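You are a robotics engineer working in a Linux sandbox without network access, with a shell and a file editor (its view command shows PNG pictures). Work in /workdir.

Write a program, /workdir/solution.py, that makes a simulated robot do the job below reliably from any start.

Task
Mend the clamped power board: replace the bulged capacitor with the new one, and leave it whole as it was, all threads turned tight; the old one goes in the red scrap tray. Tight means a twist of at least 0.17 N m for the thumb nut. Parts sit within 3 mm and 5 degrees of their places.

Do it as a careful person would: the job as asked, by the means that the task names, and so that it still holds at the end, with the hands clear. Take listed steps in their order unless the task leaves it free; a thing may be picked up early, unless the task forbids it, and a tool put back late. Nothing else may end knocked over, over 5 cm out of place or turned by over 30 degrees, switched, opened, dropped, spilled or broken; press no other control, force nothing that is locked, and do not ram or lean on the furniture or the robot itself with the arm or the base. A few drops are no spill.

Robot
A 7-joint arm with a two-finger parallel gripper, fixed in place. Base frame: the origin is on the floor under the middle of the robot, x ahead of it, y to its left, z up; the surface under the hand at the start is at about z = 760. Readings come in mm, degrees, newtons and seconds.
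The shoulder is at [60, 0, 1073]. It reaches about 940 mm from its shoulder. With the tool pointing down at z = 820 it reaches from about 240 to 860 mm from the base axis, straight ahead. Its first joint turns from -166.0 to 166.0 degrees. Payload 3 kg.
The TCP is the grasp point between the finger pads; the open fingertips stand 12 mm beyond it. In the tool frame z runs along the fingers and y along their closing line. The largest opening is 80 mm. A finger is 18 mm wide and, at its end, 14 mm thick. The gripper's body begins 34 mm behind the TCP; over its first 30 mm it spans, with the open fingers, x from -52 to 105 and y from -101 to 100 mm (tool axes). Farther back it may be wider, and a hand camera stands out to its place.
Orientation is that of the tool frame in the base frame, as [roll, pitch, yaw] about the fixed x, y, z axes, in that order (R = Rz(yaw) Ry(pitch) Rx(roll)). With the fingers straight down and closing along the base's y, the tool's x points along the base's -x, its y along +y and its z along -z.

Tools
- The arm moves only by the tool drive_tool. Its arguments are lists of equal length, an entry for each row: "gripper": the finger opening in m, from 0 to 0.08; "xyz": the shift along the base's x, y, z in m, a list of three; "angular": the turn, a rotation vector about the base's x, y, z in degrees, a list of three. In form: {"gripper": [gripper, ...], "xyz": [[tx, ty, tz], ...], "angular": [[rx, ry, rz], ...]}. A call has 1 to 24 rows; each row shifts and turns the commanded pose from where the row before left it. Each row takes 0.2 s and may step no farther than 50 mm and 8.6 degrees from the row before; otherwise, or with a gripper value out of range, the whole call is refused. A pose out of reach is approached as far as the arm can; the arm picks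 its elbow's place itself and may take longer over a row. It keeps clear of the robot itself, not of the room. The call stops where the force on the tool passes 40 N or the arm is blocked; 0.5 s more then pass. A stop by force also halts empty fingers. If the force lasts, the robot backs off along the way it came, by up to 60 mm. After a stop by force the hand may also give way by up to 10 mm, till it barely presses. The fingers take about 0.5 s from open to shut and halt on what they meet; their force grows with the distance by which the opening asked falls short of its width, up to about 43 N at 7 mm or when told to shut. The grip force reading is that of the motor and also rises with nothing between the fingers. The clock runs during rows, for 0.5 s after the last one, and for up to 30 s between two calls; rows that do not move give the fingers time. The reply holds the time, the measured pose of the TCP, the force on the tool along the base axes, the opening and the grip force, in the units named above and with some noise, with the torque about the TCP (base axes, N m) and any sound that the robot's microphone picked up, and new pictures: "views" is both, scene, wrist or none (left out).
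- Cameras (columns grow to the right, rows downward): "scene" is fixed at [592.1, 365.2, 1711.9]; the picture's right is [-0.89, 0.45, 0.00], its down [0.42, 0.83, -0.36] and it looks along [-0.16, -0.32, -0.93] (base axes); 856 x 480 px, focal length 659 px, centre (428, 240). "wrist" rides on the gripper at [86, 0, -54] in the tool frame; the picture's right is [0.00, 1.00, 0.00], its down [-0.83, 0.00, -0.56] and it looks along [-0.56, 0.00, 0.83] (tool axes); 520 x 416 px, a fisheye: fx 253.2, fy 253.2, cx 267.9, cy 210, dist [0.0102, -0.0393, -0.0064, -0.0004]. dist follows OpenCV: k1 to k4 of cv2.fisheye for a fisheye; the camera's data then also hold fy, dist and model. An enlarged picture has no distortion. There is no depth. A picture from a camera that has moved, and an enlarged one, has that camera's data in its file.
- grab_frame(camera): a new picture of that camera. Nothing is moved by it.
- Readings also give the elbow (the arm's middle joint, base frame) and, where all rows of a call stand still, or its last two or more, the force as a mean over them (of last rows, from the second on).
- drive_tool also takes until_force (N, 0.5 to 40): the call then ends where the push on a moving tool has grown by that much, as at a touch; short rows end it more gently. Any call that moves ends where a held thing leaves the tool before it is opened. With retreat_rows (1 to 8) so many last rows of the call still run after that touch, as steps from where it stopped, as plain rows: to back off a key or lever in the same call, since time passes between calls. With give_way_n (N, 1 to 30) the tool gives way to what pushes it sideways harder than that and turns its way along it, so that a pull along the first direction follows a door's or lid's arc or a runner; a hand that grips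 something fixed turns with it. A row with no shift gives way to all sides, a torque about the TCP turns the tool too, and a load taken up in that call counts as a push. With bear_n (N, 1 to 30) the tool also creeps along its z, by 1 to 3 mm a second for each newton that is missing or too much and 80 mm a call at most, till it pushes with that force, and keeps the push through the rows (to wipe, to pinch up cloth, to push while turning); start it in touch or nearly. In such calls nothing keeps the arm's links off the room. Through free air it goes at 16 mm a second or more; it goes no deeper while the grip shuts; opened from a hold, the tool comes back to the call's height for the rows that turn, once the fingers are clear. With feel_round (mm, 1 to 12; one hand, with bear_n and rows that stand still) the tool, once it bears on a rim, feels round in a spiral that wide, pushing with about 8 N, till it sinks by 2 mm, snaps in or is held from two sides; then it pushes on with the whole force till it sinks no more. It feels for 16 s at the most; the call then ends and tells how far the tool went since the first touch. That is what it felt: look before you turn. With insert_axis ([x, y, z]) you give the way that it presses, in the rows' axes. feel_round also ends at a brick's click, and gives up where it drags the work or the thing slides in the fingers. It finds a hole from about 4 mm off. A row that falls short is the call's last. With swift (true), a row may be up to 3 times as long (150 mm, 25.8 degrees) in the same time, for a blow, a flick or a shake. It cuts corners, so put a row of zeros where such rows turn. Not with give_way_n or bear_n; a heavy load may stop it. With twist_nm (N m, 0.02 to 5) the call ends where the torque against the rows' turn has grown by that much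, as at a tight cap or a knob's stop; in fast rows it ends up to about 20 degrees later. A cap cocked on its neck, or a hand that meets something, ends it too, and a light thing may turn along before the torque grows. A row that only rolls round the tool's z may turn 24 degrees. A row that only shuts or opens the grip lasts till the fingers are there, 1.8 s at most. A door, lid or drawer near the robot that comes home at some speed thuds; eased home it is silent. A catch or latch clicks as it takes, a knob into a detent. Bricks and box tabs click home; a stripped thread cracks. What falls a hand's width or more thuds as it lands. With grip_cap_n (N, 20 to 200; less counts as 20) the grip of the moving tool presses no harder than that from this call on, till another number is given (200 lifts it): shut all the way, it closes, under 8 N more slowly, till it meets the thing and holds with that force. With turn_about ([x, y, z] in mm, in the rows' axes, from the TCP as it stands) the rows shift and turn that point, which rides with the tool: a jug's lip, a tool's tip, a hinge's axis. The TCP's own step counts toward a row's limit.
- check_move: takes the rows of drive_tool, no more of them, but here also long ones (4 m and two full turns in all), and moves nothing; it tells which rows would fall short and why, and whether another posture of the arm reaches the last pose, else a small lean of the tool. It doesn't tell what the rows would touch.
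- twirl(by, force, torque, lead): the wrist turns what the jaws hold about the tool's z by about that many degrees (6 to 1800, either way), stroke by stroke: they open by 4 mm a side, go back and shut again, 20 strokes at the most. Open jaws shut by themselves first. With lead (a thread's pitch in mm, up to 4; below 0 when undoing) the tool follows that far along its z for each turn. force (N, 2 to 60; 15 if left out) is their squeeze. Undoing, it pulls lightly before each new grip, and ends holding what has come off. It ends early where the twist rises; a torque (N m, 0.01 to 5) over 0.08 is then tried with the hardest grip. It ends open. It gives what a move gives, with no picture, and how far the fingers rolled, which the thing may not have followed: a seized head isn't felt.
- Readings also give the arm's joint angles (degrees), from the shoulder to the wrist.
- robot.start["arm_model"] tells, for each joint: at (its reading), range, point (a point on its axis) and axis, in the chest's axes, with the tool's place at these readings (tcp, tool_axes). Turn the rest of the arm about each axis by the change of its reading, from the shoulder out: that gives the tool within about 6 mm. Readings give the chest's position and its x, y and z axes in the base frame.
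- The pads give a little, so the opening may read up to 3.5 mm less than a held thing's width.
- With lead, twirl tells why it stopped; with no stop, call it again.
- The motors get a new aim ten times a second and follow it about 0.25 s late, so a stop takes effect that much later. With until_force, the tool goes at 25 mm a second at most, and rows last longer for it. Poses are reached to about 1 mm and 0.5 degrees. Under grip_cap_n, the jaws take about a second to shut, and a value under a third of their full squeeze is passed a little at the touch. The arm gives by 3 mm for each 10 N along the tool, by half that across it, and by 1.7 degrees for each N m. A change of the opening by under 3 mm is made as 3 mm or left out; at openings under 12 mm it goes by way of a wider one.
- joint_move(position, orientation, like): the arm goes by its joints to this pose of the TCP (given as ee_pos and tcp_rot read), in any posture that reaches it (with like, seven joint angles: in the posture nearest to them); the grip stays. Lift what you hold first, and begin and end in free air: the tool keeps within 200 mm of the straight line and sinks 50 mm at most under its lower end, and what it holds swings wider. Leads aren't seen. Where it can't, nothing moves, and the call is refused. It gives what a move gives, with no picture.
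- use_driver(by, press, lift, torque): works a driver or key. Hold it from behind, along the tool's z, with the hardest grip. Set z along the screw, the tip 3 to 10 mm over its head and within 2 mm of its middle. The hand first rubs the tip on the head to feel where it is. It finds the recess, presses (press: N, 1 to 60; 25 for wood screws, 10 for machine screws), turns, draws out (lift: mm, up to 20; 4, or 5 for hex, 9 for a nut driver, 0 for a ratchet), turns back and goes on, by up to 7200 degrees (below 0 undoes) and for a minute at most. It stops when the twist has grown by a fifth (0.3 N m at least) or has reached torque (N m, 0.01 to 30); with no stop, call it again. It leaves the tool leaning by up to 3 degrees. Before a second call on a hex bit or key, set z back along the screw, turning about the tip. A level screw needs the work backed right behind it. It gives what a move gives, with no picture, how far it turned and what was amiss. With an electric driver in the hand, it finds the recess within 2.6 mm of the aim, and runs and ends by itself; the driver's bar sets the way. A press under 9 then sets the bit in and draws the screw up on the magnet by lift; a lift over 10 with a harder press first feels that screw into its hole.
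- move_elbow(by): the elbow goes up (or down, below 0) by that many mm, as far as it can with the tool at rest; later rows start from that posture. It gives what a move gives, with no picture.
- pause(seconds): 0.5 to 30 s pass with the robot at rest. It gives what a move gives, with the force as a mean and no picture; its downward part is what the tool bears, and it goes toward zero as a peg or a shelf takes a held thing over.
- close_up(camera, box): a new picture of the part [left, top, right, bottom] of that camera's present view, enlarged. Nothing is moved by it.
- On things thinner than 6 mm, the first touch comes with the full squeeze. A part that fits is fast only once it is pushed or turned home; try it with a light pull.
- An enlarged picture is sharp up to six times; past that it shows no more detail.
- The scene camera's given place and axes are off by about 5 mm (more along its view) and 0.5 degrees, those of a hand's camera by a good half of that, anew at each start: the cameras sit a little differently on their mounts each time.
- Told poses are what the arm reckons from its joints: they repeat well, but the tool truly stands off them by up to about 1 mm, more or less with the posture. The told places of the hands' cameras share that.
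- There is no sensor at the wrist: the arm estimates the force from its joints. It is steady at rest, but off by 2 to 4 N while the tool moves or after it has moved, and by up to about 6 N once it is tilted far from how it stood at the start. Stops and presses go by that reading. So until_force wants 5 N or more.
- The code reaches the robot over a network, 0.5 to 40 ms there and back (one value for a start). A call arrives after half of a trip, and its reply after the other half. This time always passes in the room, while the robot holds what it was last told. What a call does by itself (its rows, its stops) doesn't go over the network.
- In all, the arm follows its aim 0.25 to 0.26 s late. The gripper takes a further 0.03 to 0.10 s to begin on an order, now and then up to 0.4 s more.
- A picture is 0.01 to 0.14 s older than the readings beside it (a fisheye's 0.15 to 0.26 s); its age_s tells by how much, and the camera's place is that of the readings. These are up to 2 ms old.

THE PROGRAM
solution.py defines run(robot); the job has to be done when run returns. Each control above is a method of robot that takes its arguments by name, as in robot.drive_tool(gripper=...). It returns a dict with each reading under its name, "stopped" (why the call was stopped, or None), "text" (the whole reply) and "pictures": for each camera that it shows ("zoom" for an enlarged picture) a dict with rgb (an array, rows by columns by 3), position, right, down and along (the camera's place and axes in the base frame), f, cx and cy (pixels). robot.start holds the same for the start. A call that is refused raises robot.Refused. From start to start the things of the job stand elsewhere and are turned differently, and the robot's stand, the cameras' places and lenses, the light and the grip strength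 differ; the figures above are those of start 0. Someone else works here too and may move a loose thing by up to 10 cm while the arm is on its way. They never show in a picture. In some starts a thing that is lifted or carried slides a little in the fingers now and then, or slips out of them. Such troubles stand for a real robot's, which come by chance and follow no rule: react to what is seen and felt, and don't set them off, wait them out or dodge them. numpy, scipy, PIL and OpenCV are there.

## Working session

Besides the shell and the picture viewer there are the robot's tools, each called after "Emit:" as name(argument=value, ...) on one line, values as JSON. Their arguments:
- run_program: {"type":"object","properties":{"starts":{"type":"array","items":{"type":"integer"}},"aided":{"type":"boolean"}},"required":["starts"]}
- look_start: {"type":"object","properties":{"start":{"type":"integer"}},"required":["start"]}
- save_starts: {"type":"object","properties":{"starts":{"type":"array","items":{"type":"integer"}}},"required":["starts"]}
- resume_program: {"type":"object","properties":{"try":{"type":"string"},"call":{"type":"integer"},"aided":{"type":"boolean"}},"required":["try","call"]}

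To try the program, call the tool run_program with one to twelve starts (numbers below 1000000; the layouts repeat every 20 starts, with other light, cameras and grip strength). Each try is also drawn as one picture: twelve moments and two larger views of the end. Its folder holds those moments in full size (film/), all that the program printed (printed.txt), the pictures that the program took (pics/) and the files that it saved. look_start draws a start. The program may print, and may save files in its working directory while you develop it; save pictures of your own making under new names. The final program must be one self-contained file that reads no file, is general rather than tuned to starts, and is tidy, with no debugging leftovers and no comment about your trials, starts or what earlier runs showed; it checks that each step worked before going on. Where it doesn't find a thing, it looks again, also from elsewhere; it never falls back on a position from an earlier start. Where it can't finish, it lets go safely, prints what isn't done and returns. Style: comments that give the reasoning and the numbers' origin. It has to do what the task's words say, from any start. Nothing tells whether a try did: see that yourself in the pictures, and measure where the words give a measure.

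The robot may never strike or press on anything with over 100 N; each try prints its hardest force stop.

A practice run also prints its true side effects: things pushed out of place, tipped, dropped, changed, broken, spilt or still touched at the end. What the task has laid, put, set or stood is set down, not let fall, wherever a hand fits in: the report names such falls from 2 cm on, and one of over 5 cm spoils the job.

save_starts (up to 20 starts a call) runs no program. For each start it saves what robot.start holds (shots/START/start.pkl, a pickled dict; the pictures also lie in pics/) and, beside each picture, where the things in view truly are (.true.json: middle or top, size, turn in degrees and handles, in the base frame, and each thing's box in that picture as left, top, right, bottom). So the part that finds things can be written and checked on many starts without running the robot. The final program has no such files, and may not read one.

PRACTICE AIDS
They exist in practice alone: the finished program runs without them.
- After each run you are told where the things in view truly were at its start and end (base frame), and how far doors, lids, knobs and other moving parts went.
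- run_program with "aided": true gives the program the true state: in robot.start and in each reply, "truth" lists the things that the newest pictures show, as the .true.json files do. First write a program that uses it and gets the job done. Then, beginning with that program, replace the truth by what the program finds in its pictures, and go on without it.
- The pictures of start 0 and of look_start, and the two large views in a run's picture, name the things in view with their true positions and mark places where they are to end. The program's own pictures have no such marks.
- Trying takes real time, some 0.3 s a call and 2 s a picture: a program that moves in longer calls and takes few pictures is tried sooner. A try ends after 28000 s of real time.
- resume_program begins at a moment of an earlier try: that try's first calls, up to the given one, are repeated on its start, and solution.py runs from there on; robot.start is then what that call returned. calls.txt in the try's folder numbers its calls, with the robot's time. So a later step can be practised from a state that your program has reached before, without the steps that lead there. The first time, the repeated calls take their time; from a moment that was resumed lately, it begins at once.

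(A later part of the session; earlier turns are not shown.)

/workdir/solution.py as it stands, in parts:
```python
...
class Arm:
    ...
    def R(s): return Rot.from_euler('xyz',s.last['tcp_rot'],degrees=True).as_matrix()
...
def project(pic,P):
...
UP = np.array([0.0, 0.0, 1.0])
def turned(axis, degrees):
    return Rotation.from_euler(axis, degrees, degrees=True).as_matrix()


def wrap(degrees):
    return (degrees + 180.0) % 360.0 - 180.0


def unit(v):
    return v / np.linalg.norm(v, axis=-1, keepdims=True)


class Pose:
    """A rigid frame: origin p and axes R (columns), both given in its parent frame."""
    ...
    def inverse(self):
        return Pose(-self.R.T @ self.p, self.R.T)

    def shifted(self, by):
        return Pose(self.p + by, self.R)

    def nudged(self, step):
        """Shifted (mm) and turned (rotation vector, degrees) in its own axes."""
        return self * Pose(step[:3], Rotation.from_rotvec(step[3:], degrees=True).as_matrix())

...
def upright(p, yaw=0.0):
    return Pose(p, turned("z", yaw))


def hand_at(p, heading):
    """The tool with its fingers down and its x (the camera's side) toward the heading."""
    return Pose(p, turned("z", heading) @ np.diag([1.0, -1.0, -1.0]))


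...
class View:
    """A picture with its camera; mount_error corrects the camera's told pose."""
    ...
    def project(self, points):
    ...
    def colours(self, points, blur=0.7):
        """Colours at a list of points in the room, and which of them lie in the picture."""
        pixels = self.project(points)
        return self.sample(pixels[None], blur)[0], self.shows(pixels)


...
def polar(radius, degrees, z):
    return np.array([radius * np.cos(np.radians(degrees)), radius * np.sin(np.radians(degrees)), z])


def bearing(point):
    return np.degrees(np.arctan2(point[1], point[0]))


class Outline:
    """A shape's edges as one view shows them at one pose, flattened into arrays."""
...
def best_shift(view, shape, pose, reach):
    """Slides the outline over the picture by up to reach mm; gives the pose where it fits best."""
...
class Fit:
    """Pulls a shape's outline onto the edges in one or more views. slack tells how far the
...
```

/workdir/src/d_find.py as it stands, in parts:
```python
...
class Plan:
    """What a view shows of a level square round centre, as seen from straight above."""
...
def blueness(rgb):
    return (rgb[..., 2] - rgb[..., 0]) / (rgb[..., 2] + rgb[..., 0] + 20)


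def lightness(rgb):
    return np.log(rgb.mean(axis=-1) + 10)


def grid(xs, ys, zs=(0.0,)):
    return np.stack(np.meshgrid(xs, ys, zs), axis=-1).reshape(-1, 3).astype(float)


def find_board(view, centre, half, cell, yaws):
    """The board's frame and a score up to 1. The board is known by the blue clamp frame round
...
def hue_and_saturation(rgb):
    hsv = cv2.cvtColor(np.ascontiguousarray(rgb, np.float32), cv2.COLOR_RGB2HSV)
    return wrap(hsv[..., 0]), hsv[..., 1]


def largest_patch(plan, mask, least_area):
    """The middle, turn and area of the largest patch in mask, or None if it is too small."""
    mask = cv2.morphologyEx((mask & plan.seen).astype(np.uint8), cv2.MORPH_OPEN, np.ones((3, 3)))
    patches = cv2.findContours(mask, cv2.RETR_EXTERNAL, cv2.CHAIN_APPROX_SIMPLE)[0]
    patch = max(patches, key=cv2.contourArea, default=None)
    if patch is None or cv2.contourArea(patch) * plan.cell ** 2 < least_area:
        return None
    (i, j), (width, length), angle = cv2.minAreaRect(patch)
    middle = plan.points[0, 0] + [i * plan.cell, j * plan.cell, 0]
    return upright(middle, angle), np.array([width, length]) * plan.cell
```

```bash
cd /workdir; python - <<'E'
s=open('src/d_find.py').read()
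s=s[:s.index('def largest_patch')]+'''def largest_patch(plan, mask, least_area):
    """The pose and the sides of the box round the largest patch in mask, if it is large enough."""
    mask = cv2.morphologyEx((mask & plan.seen).astype(np.uint8), cv2.MORPH_OPEN, np.ones((3, 3)))
    patches = cv2.findContours(mask, cv2.RETR_EXTERNAL, cv2.CHAIN_APPROX_SIMPLE)[0]
    patch = max(patches, key=cv2.contourArea, default=None)
    if patch is None or cv2.contourArea(patch) * plan.cell ** 2 < least_area:
        return None
    (i, j), sides, angle = cv2.minAreaRect(patch)
    return upright(plan.points[0, 0] + [i * plan.cell, j * plan.cell, 0], angle), np.array(sides) * plan.cell


# Hues: the wood of the table lies above 20 degrees, the tray near 0, the holder up to 30 below.
# The tray's colour is the deeper one; the holder's saturation stays under 0.4.

def find_tray(view, centre):
    plan = Plan(view, centre, 400, 2, TABLE + 0.7 * TRAY_RIM)
    hue, saturation = hue_and_saturation(plan.rgb)
    return largest_patch(plan, (np.abs(hue - 2) < 10) & (saturation > 0.45), 4000)


def find_holder(view, centre, tray):
    plan = Plan(view, centre, 400, 2, TABLE + HOLDER_TOP)
    hue, saturation = hue_and_saturation(plan.rgb)
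    pink = (hue > -60) & (hue < 10) & (saturation > 0.12) & (saturation < 0.45) & (lightness(plan.rgb) > 4)
    # Glare makes the inside of the tray look pink too.
    return largest_patch(plan, pink & (np.linalg.norm(plan.points - tray.p, axis=2) > 85), 1200)


def is_bare(view, points):
    """Whether the table shows at all these points."""
    rgb, seen = view.colours(points, 1.0)
    hue, saturation = hue_and_saturation(rgb[None])
    return bool(np.all(seen & (hue > 16) & (hue < 50) & (saturation > 0.2)))
'''
open('src/d_find.py','w').write(s)
E
cat > src/f_arm.py <<'E'


# ---------------------------------------------------------------- the arm

class Trouble(Exception):
    """A step didn't work out."""


class Slipped(Trouble):
    """The held part has left the fingers."""


class Arm:
    """Moves, grips and looks. Each move starts from the measured pose, so errors don't add up."""

    def __init__(self, robot):
        self.robot, self.reply = robot, robot.start
        model = robot.start["arm_model"]
        self.first_axis, self.roll_range = np.array(model["point"][0]), model["range"][-1]
        self.opening = min(80.0, robot.start["width"])
        self.held = None
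        self.heard = ""
        self.still = True
        self.lens = View(robot.start["pictures"]["wrist"])
        self.mount = self.pose.inverse() * self.lens.told
        self.mount_error = np.zeros(6)

    @property
    def pose(self):
        return Pose(self.reply["ee_pos"], turned("xyz", self.reply["tcp_rot"]))

    def roll_at(self, goal):
        """The last joint's angle at goal: it takes up the turn of the heading against the arm's
        swing, and of all angles that would do, only one can lie in its range."""
        swing = wrap(bearing(goal.p - self.first_axis) - bearing(self.pose.p - self.first_axis))
        roll = self.reply["joint angles"][-1] + swing - (goal.yaw - self.pose.yaw)
        middle = np.mean(self.roll_range)
        return middle + wrap(roll - middle), swing

    def can_head(self, goal):
        return self.roll_range[0] + 8 < self.roll_at(goal)[0] < self.roll_range[1] - 8

    def take(self, reply):
        self.reply = reply
        self.heard += str(reply.get("heard") or "")
        # The pads give, so the opening reads up to 3.5 mm less than the held width.
        if self.held and reply["width"] < self.held.width - 5:
            part, self.held = self.held, None
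            raise Slipped(f"the {part.name} slipped out of the fingers")

    def drive(self, poses, rest=0, **options):
        """Runs the rows from pose to pose, then rest rows of standing still. True if a touch ended it."""
        rows = [((b.p - a.p) / 1000, Rotation.from_matrix(b.R @ a.R.T).as_rotvec(degrees=True))
                for a, b in zip(poses, poses[1:])] + [(np.zeros(3), np.zeros(3))] * rest
        self.still = not poses or rest >= 3
        for first in range(0, len(rows), 24):
            shifts, turns = (np.array(column).tolist() for column in zip(*rows[first:first + 24]))
            self.take(self.robot.drive_tool(gripper=[self.opening / 1000] * len(shifts), xyz=shifts,
                                            angular=turns, views="none", **options))
            if self.reply["stopped"]:
                self.still = False
                if "until_force" in options:
                    return True
                raise Trouble(f"the arm was stopped: {self.reply['stopped']}")
        return False

    def go(self, goal, step=35.0, rest=0):
        """A straight move, turning the way round that keeps the last joint in its range."""
        start = self.pose
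        roll, swing = self.roll_at(goal)
        turn = self.reply["joint angles"][-1] + swing - roll
        lean = Rotation.from_matrix(turned("z", -turn) @ goal.R @ start.R.T).as_rotvec(degrees=True)
        n = int(max(np.linalg.norm(goal.p - start.p) / step, (abs(turn) + np.linalg.norm(lean)) / 8)) + 1
        self.drive([Pose(start.p + t * (goal.p - start.p),
                         turned("z", t * turn) @ Rotation.from_rotvec(t * lean, degrees=True).as_matrix() @ start.R)
                    for t in np.linspace(0, 1, n + 1)], rest)
        if np.linalg.norm(self.pose.p - goal.p) > 6:
            raise Trouble("a pose was out of reach")

    def settle(self, goal):
        """Goes to goal and trims away what friction in the joints leaves over."""
        for _ in range(5):
            self.go(goal, 20.0, rest=3)
            miss = goal.inverse() * self.pose
            if np.hypot(*miss.p[:2]) < 0.3 and Rotation.from_matrix(miss.R).magnitude() < np.radians(0.22):
                break

    def rise(self, by, step=10.0, **options):
        """Straight up (or down, below 0), leaving the sideways aim as it is."""
        n = int(abs(by) / step) + 1
        return self.drive([Pose(UP * z) for z in np.linspace(0, by, n + 1)], **options)

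    def lower_onto(self, z, past=4.0, force=6.0):
        """Sinks until it bears on something, or to past mm under z. Gives how far above z it ended."""
        aim = self.pose.p[2]
        for _ in range(3):
            before = self.reply["wrist_force"][2]
            touched = self.rise(z - past - aim, 2.0, until_force=force)
            aim = self.pose.p[2]
            # The force is an estimate that jumps in motion; a true touch at the wrong height holds.
            if not touched or aim < z + 1.5 or self.reply["wrist_force"][2] - before > 0.6 * force:
                break
        return aim - z

    def grip(self, opening):
        self.opening = opening
        self.drive([], rest=2)

    def twirl(self, **options):
        """Gives why it stopped and how far the fingers rolled. It lets go unless the nut came off."""
        self.held, self.still = None, False
        self.take(self.robot.twirl(**options))
        self.opening = 0.0 if self.reply["gripper_force"] > 5 else min(80.0, self.reply["width"])
        return self.reply["stopped"] or "", abs(self.reply.get("fingers rolled", 0.0))

    def steady(self):
        # A picture is a quarter second old, and the arm needs about a second to come to rest.
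        if not self.still:
            self.drive([], rest=2)

    def look(self):
        self.steady()
        return View(self.robot.grab_frame(camera="wrist")["pictures"]["wrist"], self.mount_error)

    def look_at(self, point, radius):
        """A close-up of a ball of this radius round point."""
        self.steady()
        self.lens.camera = (self.pose * self.mount).nudged(self.mount_error)
        size = np.array(self.lens.rgb.shape[1::-1])
        # Past sixfold there is no more detail.
        half = np.clip(radius * self.lens.focal[0] / np.linalg.norm(point - self.lens.camera.p), size[0] / 12, 150)
        middle = np.clip(self.lens.project(point), half, size - half)
        box = [int(v) for v in (*(middle - half), *(middle + half))]
        return View(self.robot.close_up(camera="wrist", box=box)["pictures"]["zoom"], self.mount_error)
E
cat > src/g_job.py <<'E'


# ---------------------------------------------------------------- room for the hand

def box(pose, xs, ys, top):
    """An obstacle that stands on the table: its frame, and its low and high corners in that."""
    return upright([*pose.p[:2], TABLE], pose.yaw), np.array([xs[0], ys[0], -50]), np.array([xs[1], ys[1], top])


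def hand_points(opening):
    """The outer faces of the fingers, and the underside of the gripper's body, in the tool frame."""
    side = opening / 2
    tips = grid((-9, 0, 9), (-side - 14, -side, side, side + 14), (12, 0))
    knuckles = grid((-9, 0, 9), (-side - 30, -side - 15, side + 15, side + 30), (-22,))
    return np.vstack([tips, knuckles, grid(np.linspace(-52, 105, 21), np.linspace(-101, 101, 27), (-34,))])


def clearance(points, boxes):
    """The least distance from the points to the boxes; below 0 where one is inside."""
    least = np.inf
    for frame, low, high in boxes:
        local = frame.inverse()(points)
        least = min(least, np.maximum(low - local, local - high).max(axis=1).min())
    return least


# ---------------------------------------------------------------- the job

class Part:
    """A loose part. grip is how far under its top the TCP takes it; home is where it belongs."""

    def __init__(self, name, shape, width, height, grip, pose=None):
        self.name, self.shape, self.width, self.height, self.grip = name, shape, width, height, grip
        self.pose = self.home = pose
        self.spot = self.in_hand = None


class Repair:
    TRAVEL = TABLE + 140.0      # the TCP's height at which all that hangs from it clears the nuts
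    HIGH = TABLE + 300.0        # the fingertips then clear the tallest furniture, a 250 mm cabinet

    def __init__(self, robot):
        self.robot, self.arm = robot, Arm(robot)
        self.board = self.tray = self.holder = self.socket = None
        # The fingertips stand 12 mm beyond the TCP and stay 1 to 2 mm over what the part lies on.
        self.nuts = [Part("thumb nut", nut_shape, NUT_WIDTH, NUT_HEIGHT, 0.5) for _ in range(2)]
        self.bar = Part("bar", bar_shape, BAR_WIDTH, BAR_HEIGHT, -5.3)
        # Gripped deeper, the gripper's body would come down on the studs.
        self.old = Part("bulged capacitor", None, CAP_WIDTH, CAP_HEIGHT + PIN_LENGTH, 10.0)
        self.new = Part("new capacitor", held_cap_shape, CAP_WIDTH, CAP_HEIGHT + PIN_LENGTH, 10.0)

    def steps(self):
        first, second = self.nuts
        return [("find the board", self.survey),
                ("take off the first nut", lambda: self.remove_nut(first)),
                ("take off the second nut", lambda: self.remove_nut(second)),
                ("lift off the bar", self.remove_bar),
                ("put the bulged capacitor in the tray", self.scrap_old),
                ("fit the new capacitor", self.fit_new),
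                ("put the bar back", self.fit_bar),
                ("tighten the first nut", lambda: self.fit_nut(first)),
                ("tighten the second nut", lambda: self.fit_nut(second))]

    def hand(self, point, heading):
        """The tool at point, with its heading counted from the board's x."""
        return hand_at(point, self.board.yaw + heading)

    def on_board(self, x, y, z):
        return self.board * Pose((x, y, z))

    def travel(self, goal):
        """Up, across and down."""
        arm = self.arm
        z = max(self.TRAVEL, goal.p[2])
        if arm.pose.p[2] < z - 5:
            arm.rise(z - arm.pose.p[2], 25.0)
        arm.go(Pose([*goal.p[:2], z], goal.R))
        if goal.p[2] < z:
            arm.go(goal, 25.0)

    def obstacles(self, but=None):
        board = self.board
        boxes = [box(board, (-128, 128), (-51, 121), PCB_TOP + 4), box(board, (-103, 103), (55, 112), 72),
                 box(board, (-65, 65), (-13, 13), CAP_TOP), box(board, (-300, 80), (165, 330), 250)]
        boxes += [box(board, (x - 5, x + 5), (-5, 5), STUD_TOP) for x in (-STUD_X, STUD_X)]
        boxes += [box(self.holder, (-36, 36), (-36, 36), HOLDER_TOP)]
        if but is not self.old:
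            boxes += [box(self.tray, *np.outer(self.tray_sides, (-0.5, 0.5)), TRAY_RIM)]
        for part in (*self.nuts, self.bar, self.new):
            for pose in (part.pose, part.spot):
                if part is not but and pose is not None:
                    x, y = (BAR_LENGTH if part is self.bar else part.width) / 2, part.width / 2
                    boxes += [box(pose, (-x, x), (-y, y), pose.p[2] - TABLE)]
        return boxes

    def room(self, tool, part):
        """How much room the open hand has at this pose."""
        if not self.arm.can_head(tool):
            return -np.inf
        return clearance(tool(hand_points(part.width + 14)), self.obstacles(but=part))

    def roomiest(self, point, headings, part, enough=10.0):
        """The hand at point with the first of these headings that leaves enough room, else the most."""
        tool = max((self.hand(point, h) for h in headings), key=lambda t: min(enough, self.room(t, part)))
        if self.room(tool, part) < 1:
            raise Trouble(f"there is no room for the hand at the {part.name}")
        return tool

    # ------------------------------------------------------------ finding things

    def survey(self):
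        arm = self.arm
        self.board = self.locate_board()
        view = self.overview()
        score, self.board = find_board(view, self.board.p, 40, 2, self.board.yaw + np.arange(-10, 10.1))
        if score < 0.75:
            raise Trouble("the board doesn't show from close by")
        self.calibrate()
        view = self.overview()
        self.locate_tray(view)
        self.locate_holder(view)
        self.find_bulged()
        self.choose_spots(view)

    def locate_board(self):
        """The board's rough frame. If the arm hides it, the arm swings aside and both cameras look again."""
        arm, pictures = self.arm, self.robot.start["pictures"]
        views = [View(pictures["scene"]), View(pictures["wrist"])]
        if arm.pose.p[2] < self.HIGH:
            arm.rise(self.HIGH - arm.pose.p[2], 30.0)
        for swing in (-50, 50, 0, None):
            for view in views:
                score, board = find_board(view, (400, 0), 600, 5, np.arange(0, 360, 4))
                if score > 0.75:
                    arm.go(hand_at([*board((0, -30, 0))[:2], self.HIGH], board.yaw - 90))
                    return board
            if swing is not None:
                arm.go(hand_at(polar(450, swing, self.HIGH + 50), swing + 180))
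                views = [arm.look(), View(self.robot.grab_frame(camera="scene")["pictures"]["scene"])]
        raise Trouble("the board isn't to be seen")

    def overview(self, x=0.0):
        """From here the hand's camera takes in the board and 400 mm of table to each side."""
        self.travel(self.hand(self.board((x, -15, 220)), -90))
        return self.arm.look()

    def measure(self, shape, guess, slack, reach, radius=22.0, under=6.0):
        """Fits shape to a close-up round guess, from which it may be up to reach mm away."""
        view = self.arm.look_at(guess((0, 0, -under)), radius + reach / 2)
        return Fit([view], shape, best_shift(view, shape, guess, reach)[0], slack)

    def calibrate(self):
        """Seen from several sides, a nut only stays in its place if the camera's mount is right.
        This gives the mount's error, and the two studs as the arm reckons them."""
        arm, sightings = self.arm, []
        tops = [self.board((x, 0, NUT_TOP)) for x in (STUD_X, -STUD_X)]

        def sight(i, reach):
            fit = self.measure(nut_shape, upright(tops[i]), (5, 5, 5, 0, 0, 0), reach)
            if fit.share > 0.55:
                told = fit.outlines[0].view.told
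                sightings.append((i, told, told.inverse()(fit.pose.p)))
                tops[i] = fit.pose.p
            return fit.share > 0.55

        # Far off to the sides of the picture, the nuts show how the camera is rolled.
        self.travel(self.hand(self.board((0, 0, 150)), -90))
        for i in (0, 1):
            sight(i, 16)
        for i, headings in ((1, (-90, -170, -10)), (0, (-10, -90, -170))):
            seen = 0
            for heading in headings:
                tool = self.hand([*tops[i][:2], TABLE + NUT_TOP + 32], heading)
                if arm.can_head(tool):
                    arm.go(tool)
                    seen += sight(i, 12)
            if seen < 2:
                raise Trouble("a thumb nut doesn't show where it should be")

        def misfits(x):
            # The mount is good to about 3 mm and 0.3 degrees. Turns about the vertical can't tell
            # height, so the nuts' own height stands in. x[12] takes up an error of scale.
            terms = [x[:3] / 2.5, x[3:6] / 0.3, [(x[8] - TABLE - NUT_TOP) / 0.7, (x[11] - x[8]) / 0.3, x[12] / 0.005]]
            for i, told, seen_at in sightings:
                miss = told.nudged(x[:6]).inverse()(x[6 + 3 * i:9 + 3 * i]) - seen_at * (1 + x[12])
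                depth = miss @ unit(seen_at)
                terms += [(miss - depth * unit(seen_at)) / 0.12, [depth / 0.4]]
            return np.concatenate(terms)

        x = least_squares(misfits, np.r_[np.zeros(6), tops[0], tops[1], 0], loss="soft_l1", f_scale=2, x_scale="jac").x
        studs = x[6:12].reshape(2, 3)
        if abs(np.linalg.norm(studs[0] - studs[1]) - 2 * STUD_X) > 2:
            raise Trouble("the nuts aren't as far apart as the bar's holes")
        arm.mount_error = x[:6]
        self.board = upright(studs.mean(axis=0) - UP * NUT_TOP, bearing(studs[0] - studs[1]))
        for nut, stud in zip(self.nuts, studs):
            nut.pose = nut.home = upright(stud, self.board.yaw)
        self.bar.pose = self.bar.home = self.on_board(0, 0, BAR_TOP)

    def views_around(self, first):
        """first, then fresh views from both sides of the board."""
        yield first
        for x in (-150, 150):
            yield self.overview(x)

    def locate_tray(self, first):
        for view in self.views_around(first):
            found = find_tray(view, self.board.p)
            if found and 90 < min(found[1]) and max(found[1]) < 175:
                self.tray, self.tray_sides = found
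                return
        raise Trouble("the red tray isn't to be seen")

    def locate_holder(self, first):
        for view in self.views_around(first):
            found = find_holder(view, self.board.p, self.tray)
            if found:
                self.holder = found[0]
                self.new.pose = upright([*self.holder.p[:2], TABLE + CAP_TOP_IN_HOLDER], self.board.yaw)
                return
        raise Trouble("the new capacitor's holder isn't to be seen")

    def find_bulged(self):
        """The sound capacitors are blue; the bulged one has leaked and is brown all over."""
        self.travel(self.hand(self.board((0, 0, 125)), -90))
        view = self.arm.look_at(self.board((0, 0, 48)), 75)
        front = np.array([polar(12.4, a, z) for a in range(-140, -39, 5) for z in range(38, 60, 2)])
        blue = [np.percentile(blueness(view.colours(self.board(front + (x, 0, 0)))[0]), 85) for x in SOCKETS_X]
        brownest, next_one = np.argsort(blue)[:2]
        if blue[next_one] - blue[brownest] < 0.12:
            raise Trouble("no capacitor stands out as bulged")
        self.old.pose = self.new.home = self.on_board(SOCKETS_X[brownest], 0, CAP_TOP)

    def choose_spots(self, view):
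        """Places on the bare table in front of the board where the bar and the nuts can wait."""
        for part, headings in ((self.bar, (180, 0)), (self.nuts[0], (-90,)), (self.nuts[1], (-90,))):
            half = BAR_LENGTH / 2 if part is self.bar else 25
            footprint = grid(np.linspace(-half, half, int(half / 3)), np.linspace(-24, 24, 7))
            choices = []
            for x, y, _ in grid(np.arange(-260, 341, 10), (-92, -100, -108)):
                spot = self.on_board(x, y, part.height)
                if not is_bare(view, spot(footprint - UP * part.height)):
                    continue
                if clearance(spot(footprint), self.obstacles(but=part)) < 5:
                    continue
                for heading in headings:
                    tool = self.hand(spot.p - UP * part.grip, heading)
                    room = min(12.0, self.room(tool, part))
                    if room > 4 and self.arm.can_head(self.hand(part.pose.p, heading)):
                        choices.append((np.linalg.norm(spot.p - part.pose.p) - 30 * room, spot, heading))
            if not choices:
                raise Trouble(f"there is no free place for the {part.name}")
            _, part.spot, part.heading = min(choices, key=lambda choice: choice[0])

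    # ------------------------------------------------------------ handling parts

    def grasp(self, part, tool):
        """Comes down from above, shuts the fingers on the part, and checks its width."""
        arm = self.arm
        arm.opening = part.width + 14
        arm.settle(tool.shifted(UP * (18 + part.grip)))
        if arm.lower_onto(tool.p[2], past=0.0, force=8.0) > 3:
            arm.rise(25)
            raise Trouble(f"the fingers landed on something at the {part.name}")
        self.shut_on(part)

    def shut_on(self, part):
        arm = self.arm
        arm.grip(0.0)
        if not -4 < arm.reply["width"] - part.width < 2:
            arm.grip(part.width + 14)
            arm.rise(30)
            raise Trouble(f"the fingers missed the {part.name}")
        arm.held, part.in_hand = part, arm.pose.inverse() * part.pose
        # Shutting centres it between the pads.
        part.in_hand.p[1] = 0.0

    def release(self, part):
        arm = self.arm
        part.pose, arm.held = arm.pose * part.in_hand, None
        arm.grip(part.width + 4)
        arm.grip(part.width + 14)
        arm.rise(30)

    def in_hand_fit(self, part, guess, views):
        return Fit(views, part.shape, guess, (3, 3, 3, 3, 3, 3), (24, 18, 12, 8, 5, 3, 3, 2))

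    def check_hold(self, part):
        """Measures how the part sits in the fingers now; it may have slid since it was taken."""
        arm = self.arm
        arm.steady()
        guess = arm.pose * part.in_hand
        if part is self.bar:
            ends = sorted((guess((x, 0, 0)) for x in (-STUD_X, STUD_X)), key=lambda p: arm.pose.inverse()(p)[0])
            views = [arm.look()]
            guess = Fit(views, part.shape, guess, (3, 1, 3, 0.5, 2, 0.5), (10, 7, 5, 3, 2)).pose
            views += [arm.look_at(ends[1], 12), arm.look_at(ends[0], 20)]
            fit = Fit(views, part.shape, guess, (1, 1, 1, 0.5, 1, 0.5), (14, 10, 7, 5, 3, 3))
        else:
            views = [arm.look_at(guess((0, 0, -part.height / 2.5)), part.height / 2 + 12)]
            fit = self.in_hand_fit(part, guess, views)
        part.in_hand = arm.pose.inverse() * fit.pose

    def tool_for(self, part, pose):
        """Where the tool has to be for the held part to have this pose."""
        return pose * part.in_hand.inverse()

    def set_down(self, part):
        """Sets the held part on its spot on the table."""
        arm = self.arm
        tool = self.hand(part.spot.p - UP * part.grip, part.heading)
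        self.travel(tool.shifted(UP * 15))
        if arm.lower_onto(tool.p[2]) > 12:
            raise Trouble(f"the {part.name} landed on something")
        self.release(part)
        part.pose = upright([*part.pose.p[:2], TABLE + part.height], part.pose.yaw)

    # ------------------------------------------------------------ taking the board apart

    def nut_rise(self, nut):
        """How far the nut on its stud stands above its tight place."""
        guess = nut.pose
        fit = self.measure(nut_shape, guess, (2, 2, 4, 0, 0, 0), 6)
        if fit.share < 0.4 or np.linalg.norm((fit.pose.p - nut.home.p)[:2]) > 4:
            raise Trouble("the nut isn't on its stud")
        nut.pose = nut.home.shifted(UP * (fit.pose.p[2] - nut.home.p[2]))
        return nut.pose.p[2] - nut.home.p[2]

    def recentre(self, nut):
        """The tool drifts and leans a little in the strokes; this puts it back on the stud's axis."""
        self.arm.settle(hand_at(nut.pose.p - UP * nut.grip, self.arm.pose.yaw))

    def remove_nut(self, nut):
        arm = self.arm
        arm.opening = NUT_WIDTH + 14
        self.travel(self.hand(nut.pose.p + UP * 20, -90))
        for _ in range(8):
            self.recentre(nut)
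            # The thread is M6 with a pitch of 1 mm, and holds the nut for about six turns.
            why, rolled = arm.twirl(by=-900, force=25, torque=0.6, lead=-1.0)
            if arm.opening == 0:
                break
            nut.pose = nut.pose.shifted(UP * rolled / 360)
            self.nut_rise(nut)
        else:
            raise Trouble("the nut doesn't come off")
        nut.pose = upright(arm.pose.p + UP * nut.grip, self.board.yaw)
        self.shut_on(nut)
        arm.rise(15, 4.0)
        self.set_down(nut)

    def remove_bar(self):
        arm, bar = self.arm, self.bar
        arm.opening = BAR_WIDTH + 14
        tool = self.bar_grip(bar.heading)
        self.travel(tool.shifted(UP * 25))
        self.grasp(bar, tool)
        self.check_hold(bar)
        arm.rise(25, 4.0)
        self.set_down(bar)

    def bar_grip(self, heading):
        """Across the bar's middle, 3 mm toward the camera so that the near hole stays in view."""
        bar = self.bar
        tool = hand_at(bar.pose.p - UP * bar.grip, bar.pose.yaw + heading)
        return tool * Pose((3, 0, 0))

    def scrap_old(self):
        arm, old = self.arm, self.old
        arm.opening = CAP_WIDTH + 14
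        tool = self.hand(old.pose.p - UP * old.grip, 0)
        self.travel(tool.shifted(UP * 40))
        self.grasp(old, tool)
        arm.rise(20, 2.0)
        self.travel(self.hand([*self.tray.p[:2], self.TRAVEL + 40], -90))
        self.locate_tray(arm.look())
        point = np.array([*self.tray.p[:2], TABLE + TRAY_FLOOR + old.height - old.grip])
        self.travel(self.roomiest(point, (-90, -135, 180, -45), old).shifted(UP * 20))
        arm.lower_onto(point[2], past=8.0)
        self.release(old)

    # ------------------------------------------------------------ putting it together

    def locate_new(self):
        """Measures the new capacitor in its holder, with the camera facing its stripe."""
        arm, new = self.arm, self.new
        self.travel(self.hand([*self.holder.p[:2], self.TRAVEL + 20], -90))
        self.locate_holder(arm.look())
        self.travel(self.hand([*new.pose.p[:2], TABLE + 105], -90))
        top = self.measure(cap_top_shape, new.pose, (3, 3, 2, 0, 0, 0), 20, under=12)
        view = arm.look_at(top.pose((0, 0, -12)), 22)
        fits = [Fit([view], cap_shape, upright(top.pose.p, self.board.yaw + yaw), (2, 2, 1, 0, 0, 5))
                for yaw in range(-45, 46, 5)]
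        fit = max(fits, key=lambda f: f.shares.get("stripe", 0) + f.share)
        if fit.share < 0.6:
            raise Trouble("the new capacitor isn't to be seen")
        new.pose = fit.pose

    def fit_new(self):
        arm, new = self.arm, self.new
        arm.opening = CAP_WIDTH + 14
        self.locate_new()
        turn = wrap(new.pose.yaw - self.board.yaw)
        headings = [turn + h for h in (0, 15, -15, 30, -30, 45, -45, -60, -75, -90)]
        tool = self.roomiest(new.pose.p - UP * new.grip, headings, new)
        self.travel(tool.shifted(UP * 45))
        new.pose = self.measure(cap_shape, new.pose, (2, 2, 0.3, 0, 0, 1), 4, under=12).pose
        self.grasp(new, hand_at(new.pose.p - UP * new.grip, tool.yaw))
        arm.rise(25, 5.0)
        self.check_hold(new)
        self.travel(self.tool_for(new, new.home).shifted(UP * 55))
        socket = self.measure(socket_shape, new.home.shifted(-UP * CAP_HEIGHT), (2, 2, 0.5, 0, 0, 0), 4, 18, 0)
        if socket.share < 0.4:
            raise Trouble("the socket isn't free")
        seat = upright([*socket.pose.p[:2], new.home.p[2]], self.board.yaw)
        for offset in ((0, 0), (0, 0), (0.8, 0), (-0.8, 0), (0, 0.8), (0, -0.8)):
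            arm.go(self.tool_for(new, seat).shifted(UP * 12), 15.0)
            self.check_hold(new)
            tool = self.tool_for(new, seat * Pose((*offset, 0)))
            arm.settle(tool.shifted(UP * 9))
            arm.heard = ""
            arm.rise(-22, 1.5, until_force=20)
            if "snap" in arm.heard or arm.pose.p[2] < tool.p[2] + 1.5:
                break
            arm.rise(15, 4.0)
        else:
            raise Trouble("the new capacitor doesn't go into its socket")
        arm.rise(5, 2.0)
        self.release(new)
        new.pose = seat
        fit = self.measure(cap_shape, seat, (2, 2, 3, 0, 0, 2), 4, under=12)

    def fit_bar(self):
        arm, bar = self.arm, self.bar
        arm.opening = BAR_WIDTH + 14
        self.travel(self.bar_grip(bar.heading).shifted(UP * 90))
        view = arm.look()
        bar.pose = Fit([view], bar_shape, best_shift(view, bar_shape, bar.pose, 15)[0], (5, 5, 0, 0, 0, 3), (6, 4, 3, 2, 2)).pose
        self.grasp(bar, self.bar_grip(bar.heading))
        arm.rise(20, 5.0)
        clear = STUD_TOP + BAR_HEIGHT - BAR_TOP
        self.travel(self.tool_for(bar, bar.home).shifted(UP * (clear + 12)))
        for offset in ((0, 0), (0, 0), (0.8, 0), (-0.8, 0), (0, 0.8), (0, -0.8)):
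            self.check_hold(bar)
            tool = self.tool_for(bar, bar.home * Pose((*offset, 0)))
            arm.settle(tool.shifted(UP * (clear + 3)))
            if arm.lower_onto(tool.p[2], past=3.0, force=5.0) < 2:
                break
            arm.go(tool.shifted(UP * (clear + 15)), 5.0)
        else:
            raise Trouble("the bar doesn't go onto its studs")
        self.check_hold(bar)
        self.release(bar)
        bar.pose = bar.home

    def fit_nut(self, nut):
        arm = self.arm
        arm.opening = NUT_WIDTH + 14
        self.travel(self.hand(nut.pose.p + UP * 45, -90))
        fit = self.measure(nut_shape, nut.pose, (5, 5, 1, 0, 0, 0), 15)
        if fit.share < 0.55:
            raise Trouble("the nut isn't where it was left")
        nut.pose = fit.pose
        self.grasp(nut, self.hand(nut.pose.p - UP * nut.grip, -90))
        arm.rise(20, 5.0)
        clear = STUD_TOP + NUT_HEIGHT - NUT_TOP
        self.travel(self.hand(nut.home.p + UP * (clear + 10), -90))
        for offset in ((0, 0), (0, 0), (0.8, 0), (-0.8, 0), (0, 0.8), (0, -0.8)):
            self.check_hold(nut)
            tool = self.hand(nut.home((*offset, 0)), -90) * Pose(-nut.in_hand.p)
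            arm.settle(tool.shifted(UP * (clear + 3)))
            if arm.lower_onto(tool.p[2] + 6, past=3.0, force=5.0) < 1.8:
                break
            arm.rise(12, 4.0)
        else:
            raise Trouble("the nut doesn't go onto its stud")
        nut.pose = nut.home.shifted(UP * 6)
        for _ in range(8):
            why, rolled = arm.twirl(by=900, force=25, torque=0.28, lead=1.0)
            nut.pose = nut.pose.shifted(-UP * rolled / 360)
            rise = self.nut_rise(nut)
            if "torque asked" in why and rolled < 30 and rise < 1:
                break
            self.recentre(nut)
        else:
            raise Trouble("the nut doesn't get tight")
        arm.grip(NUT_WIDTH + 20)
        arm.rise(30)


def run(robot):
    repair = Repair(robot)
    steps = repair.steps()
    for number, (name, step) in enumerate(steps):
        try:
            step()
        except (Trouble, robot.Refused) as trouble:
            print(f"Stopped: {trouble}. Not done: " + "; ".join(name for name, _ in steps[number:]) + ".")
            return
    repair.arm.rise(120, 30.0)
    print("The board is mended.")
E
cat > dev/harness.py <<'E'


# ======== DEV HARNESS ========
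import pickle as _pk, traceback as _tb, sys as _sys, os as _os
np.set_printoptions(suppress=True, precision=2, linewidth=220)
_log = open('log.txt', 'w'); _st = dict(n=0, fit=0, job=None, pic=0, truth={})
def L(*a): print(*a, file=_log, flush=True)
def _who(): return '<'.join(f.name for f in _tb.extract_stack()[::-1] if f.name not in ('_who','call','drive','__init__','run','_run0','<lambda>','<module>','<listcomp>','fitinit','<genexpr>'))[:46].split('<main')[0]
def _rel(P):
    j = _st['job']
    return j.board.inverse() * P if j and j.board else P
def _ps(P, flip=False):
    P = _rel(P); r = Rotation.from_matrix(turned('z', -P.yaw) @ P.R @ (np.diag([1., -1, -1]) if flip else np.eye(3))).as_rotvec(degrees=True)
    return '(%.1f %.1f %.1f|%.1f r%.1f p%.1f)' % (*P.p, P.yaw, r[0], r[1])
def _tr(t):
    c = t.get('centre') or t.get('top'); P = _rel(upright(c, t.get('yaw', 0)))
    return '%s(%.0f %.0f %.0f|%.0f t%s)' % (t['name'][:14], *P.p, P.yaw, t.get('tilt'))
class _Spy:
    def __init__(s, r): s.r = r; s.start = r.start; s.Refused = r.Refused
    def __getattr__(s, name):
        f = getattr(s.r, name)
        def call(**k):
            _st['n'] += 1; r = f(**k); n = _st['n']
            if name in ('grab_frame', 'close_up'):
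                pic = list(r['pictures'].values())[0]; pic['n'] = n; a = _st['job'].arm
                ok, enc = cv2.imencode('.png', pic['rgb'][:, :, ::-1])
                _pk.dump(dict(pic={**pic, 'rgb': enc}, p=a.pose.p, R=a.pose.R, err=a.mount_error, who=_who(), board=(_st['job'].board.p, _st['job'].board.R) if _st['job'].board else None), open('v%03d.pkl' % n, 'wb'))
                L(n, name, _who())
            elif 'ee_pos' in r:
                ex = {x: r[x] for x in r if x in ('heard', 'fingers rolled', 'strokes')}
                L(n, 't%.0f' % r['time'], _who(), _ps(Pose(r['ee_pos'], turned('xyz', r['tcp_rot'])), True), 'F', r['wrist_force'], 'w', r['width'], r['gripper_force'], 'q7', r['joint angles'][-1], ex or '', (r['stopped'] or '')[:110])
            for t in r.get('truth', []):
                if any(w in t['name'] for w in ('nut', 'bar', 'capac', 'tray')):
                    key = (t['name'], tuple(t.get('centre', ())), t.get('yaw'), t.get('tilt'))
                    if key not in _st['truth']: _st['truth'][key] = 1; L('      TRUTH', _tr(t))
            return r
        return call
_fit0 = Fit.__init__
def fitinit(s, views, shape, guess, *a, **k):
    _fit0(s, views, shape, guess, *a, **k)
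    who = _who(); key = (who, tuple(v.data.get('n') for v in views))
    if _st.get('key') == key and s.share <= _st.get('share', 0): return
    _st['key'], _st['share'] = key, s.share
    h = _st['job'].arm.pose * Pose(R=np.diag([1., -1, -1])); q = h.inverse() * s.pose
    L('      FIT', shape.__name__, key[1], _ps(s.pose), 'd', s.pose.p - guess.p, 'hand', q.p, Rotation.from_matrix(q.R).as_euler('zyx', degrees=True), '%.2f' % s.share, {str(k): round(float(v), 2) for k, v in sorted(s.shares.items())})
    for o in s.outlines:
        im = np.ascontiguousarray(o.view.data['rgb'][:, :, ::-1])
        for p in Outline(o.view, shape, s.pose).pixels: cv2.circle(im, (int((p[0] - .5) * 16), int((p[1] - .5) * 16)), 14, (0, 255, 0), -1, cv2.LINE_AA, 4)
        cv2.imwrite('f%03d.jpg' % o.view.data.get('n', 0), im)
Fit.__init__ = fitinit
_rep0 = Repair.__init__
def _repinit(s, r): _st['job'] = s; _rep0(s, r)
Repair.__init__ = _repinit
_tr0 = Trouble.__init__
def _trinit(s, *a): L('!!! TROUBLE', type(s).__name__, *a); Exception.__init__(s, *a)
Trouble.__init__ = _trinit
_run0 = run
def run(robot):
    try: _run0(_Spy(robot))
    finally:
        j = _st['job']; L('mount', j.arm.mount_error, 'board', j.board and (j.board.p, j.board.yaw), 'spots', [p.spot and _ps(p.spot) for p in (j.bar, *j.nuts)])
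E
cat > dev/mk.sh <<'E'
#!/bin/bash
# mk.sh [clean]
cd /workdir
if [ "$1" = clean ]; then cat src/*.py > solution.py; else cat src/*.py dev/harness.py $1 > solution.py; fi
python -m py_compile solution.py && wc -l solution.py
E
chmod +x dev/mk.sh; dev/mk.sh
```

```text
1109 solution.py
```

Emit:
run_program(starts=[1], aided=true)

```text
start 1: the program ran to its end; ended at 1151 s after 334 calls; force stops 0; side effects: none; picture: runs/016_start1/film.png
truly, at the start (base frame, mm): hold-down bar middle [220.0, 410.0, 830.0], turned 0.0 degrees; new capacitor middle [476.0, 484.0, 785.0], turned 16.0 degrees; thumb nut middle [126.0, 410.0, 841.0], turned 0.0 degrees; thumb nut middle [314.0, 410.0, 841.0], turned 0.0 degrees; bulged capacitor middle [220.0, 410.0, 806.0], turned 0.0 degrees; scrap top [-5.0, 430.0, 764.0], turned 0.0 degrees; small drawer marked RESISTORS middle [222.0, 662.0, 967.0], slid to 0.0 (shut 0.0, open 110.0); small drawer marked FEET middle [110.0, 662.0, 967.0], slid to 0.0 (shut 0.0, open 110.0); small drawer marked FUSES middle [222.0, 662.0, 911.0], slid to 0.0 (shut 0.0, open 110.0); small drawer marked LENSES middle [110.0, 662.0, 911.0], slid to 0.0 (shut 0.0, open 110.0); small drawer marked SALVAGE middle [-2.0, 662.0, 967.0], slid to 0.0 (shut 0.0, open 110.0); red scrap tray middle [-5.0, 430.0, 775.0], turned 0.0 degrees; small parts cabinet middle [110.0, 655.0, 884.0], turned 180.0 degrees; small drawer marked CAPS 400V middle [222.0, 662.0, 855.0], slid to 0.0 (shut 0.0, open 110.0); small drawer marked SPACERS middle [110.0, 662.0, 855.0], slid to 0.0 (shut 0.0, open 110.0); small drawer marked CELLS middle [-2.0, 662.0, 911.0], slid to 0.0 (shut 0.0, open 110.0)
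truly, at the end (base frame, mm): hold-down bar middle [220.0, 410.0, 830.0], turned 0.0 degrees; new capacitor middle [212.0, 383.0, 802.0], turned -2.0 degrees; thumb nut middle [126.0, 410.0, 841.0], turned 177.0 degrees; thumb nut middle [314.0, 410.0, 841.0], turned 155.0 degrees; bulged capacitor middle [-28.0, 430.0, 776.0], turned -91.0 degrees; scrap top [-5.0, 430.0, 764.0], turned 0.0 degrees; small drawer marked FEET middle [110.0, 662.0, 967.0], slid to 0.0 (shut 0.0, open 110.0); red scrap tray middle [-5.0, 430.0, 775.0], turned 0.0 degrees; small drawer marked LENSES middle [110.0, 662.0, 911.0], slid to 0.0 (shut 0.0, open 110.0); small drawer marked RESISTORS middle [222.0, 662.0, 967.0], slid to 0.0 (shut 0.0, open 110.0); small parts cabinet middle [110.0, 655.0, 884.0], turned 180.0 degrees; small drawer marked FUSES middle [222.0, 662.0, 911.0], slid to 0.0 (shut 0.0, open 110.0); small drawer marked SALVAGE middle [-2.0, 662.0, 967.0], slid to 0.0 (shut 0.0, open 110.0); small drawer marked SPACERS middle [110.0, 662.0, 855.0], slid to 0.0 (shut 0.0, open 110.0); small drawer marked CELLS middle [-2.0, 662.0, 911.0], slid to 0.0 (shut 0.0, open 110.0); small drawer marked CAPS 400V middle [222.0, 662.0, 855.0], slid to 0.0 (shut 0.0, open 110.0)
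truly, parts that move: small drawer marked RESISTORS slides from 0 (shut) to 110 (open) mm: 0 at the start, 0 to 0 on the way, 0 at the end; small drawer marked FEET slides from 0 (shut) to 110 (open) mm: 0 at the start, 0 to 0 on the way, 0 at the end; small drawer marked FUSES slides from 0 (shut) to 110 (open) mm: 0 at the start, 0 to 0 on the way, 0 at the end; small drawer marked LENSES slides from 0 (shut) to 110 (open) mm: 0 at the start, 0 to 0 on the way, 0 at the end; small drawer marked SALVAGE slides from 0 (shut) to 110 (open) mm: 0 at the start, 0 to 0 on the way, 0 at the end; small drawer marked CAPS 400V slides from 0 (shut) to 110 (open) mm: 0 at the start, 0 to 0 on the way, 0 at the end; small drawer marked SPACERS slides from 0 (shut) to 110 (open) mm: 0 at the start, 0 to 0 on the way, 0 at the end; small drawer marked CELLS slides from 0 (shut) to 110 (open) mm: 0 at the start, 0 to 0 on the way, 0 at the end
The board is mended.
```

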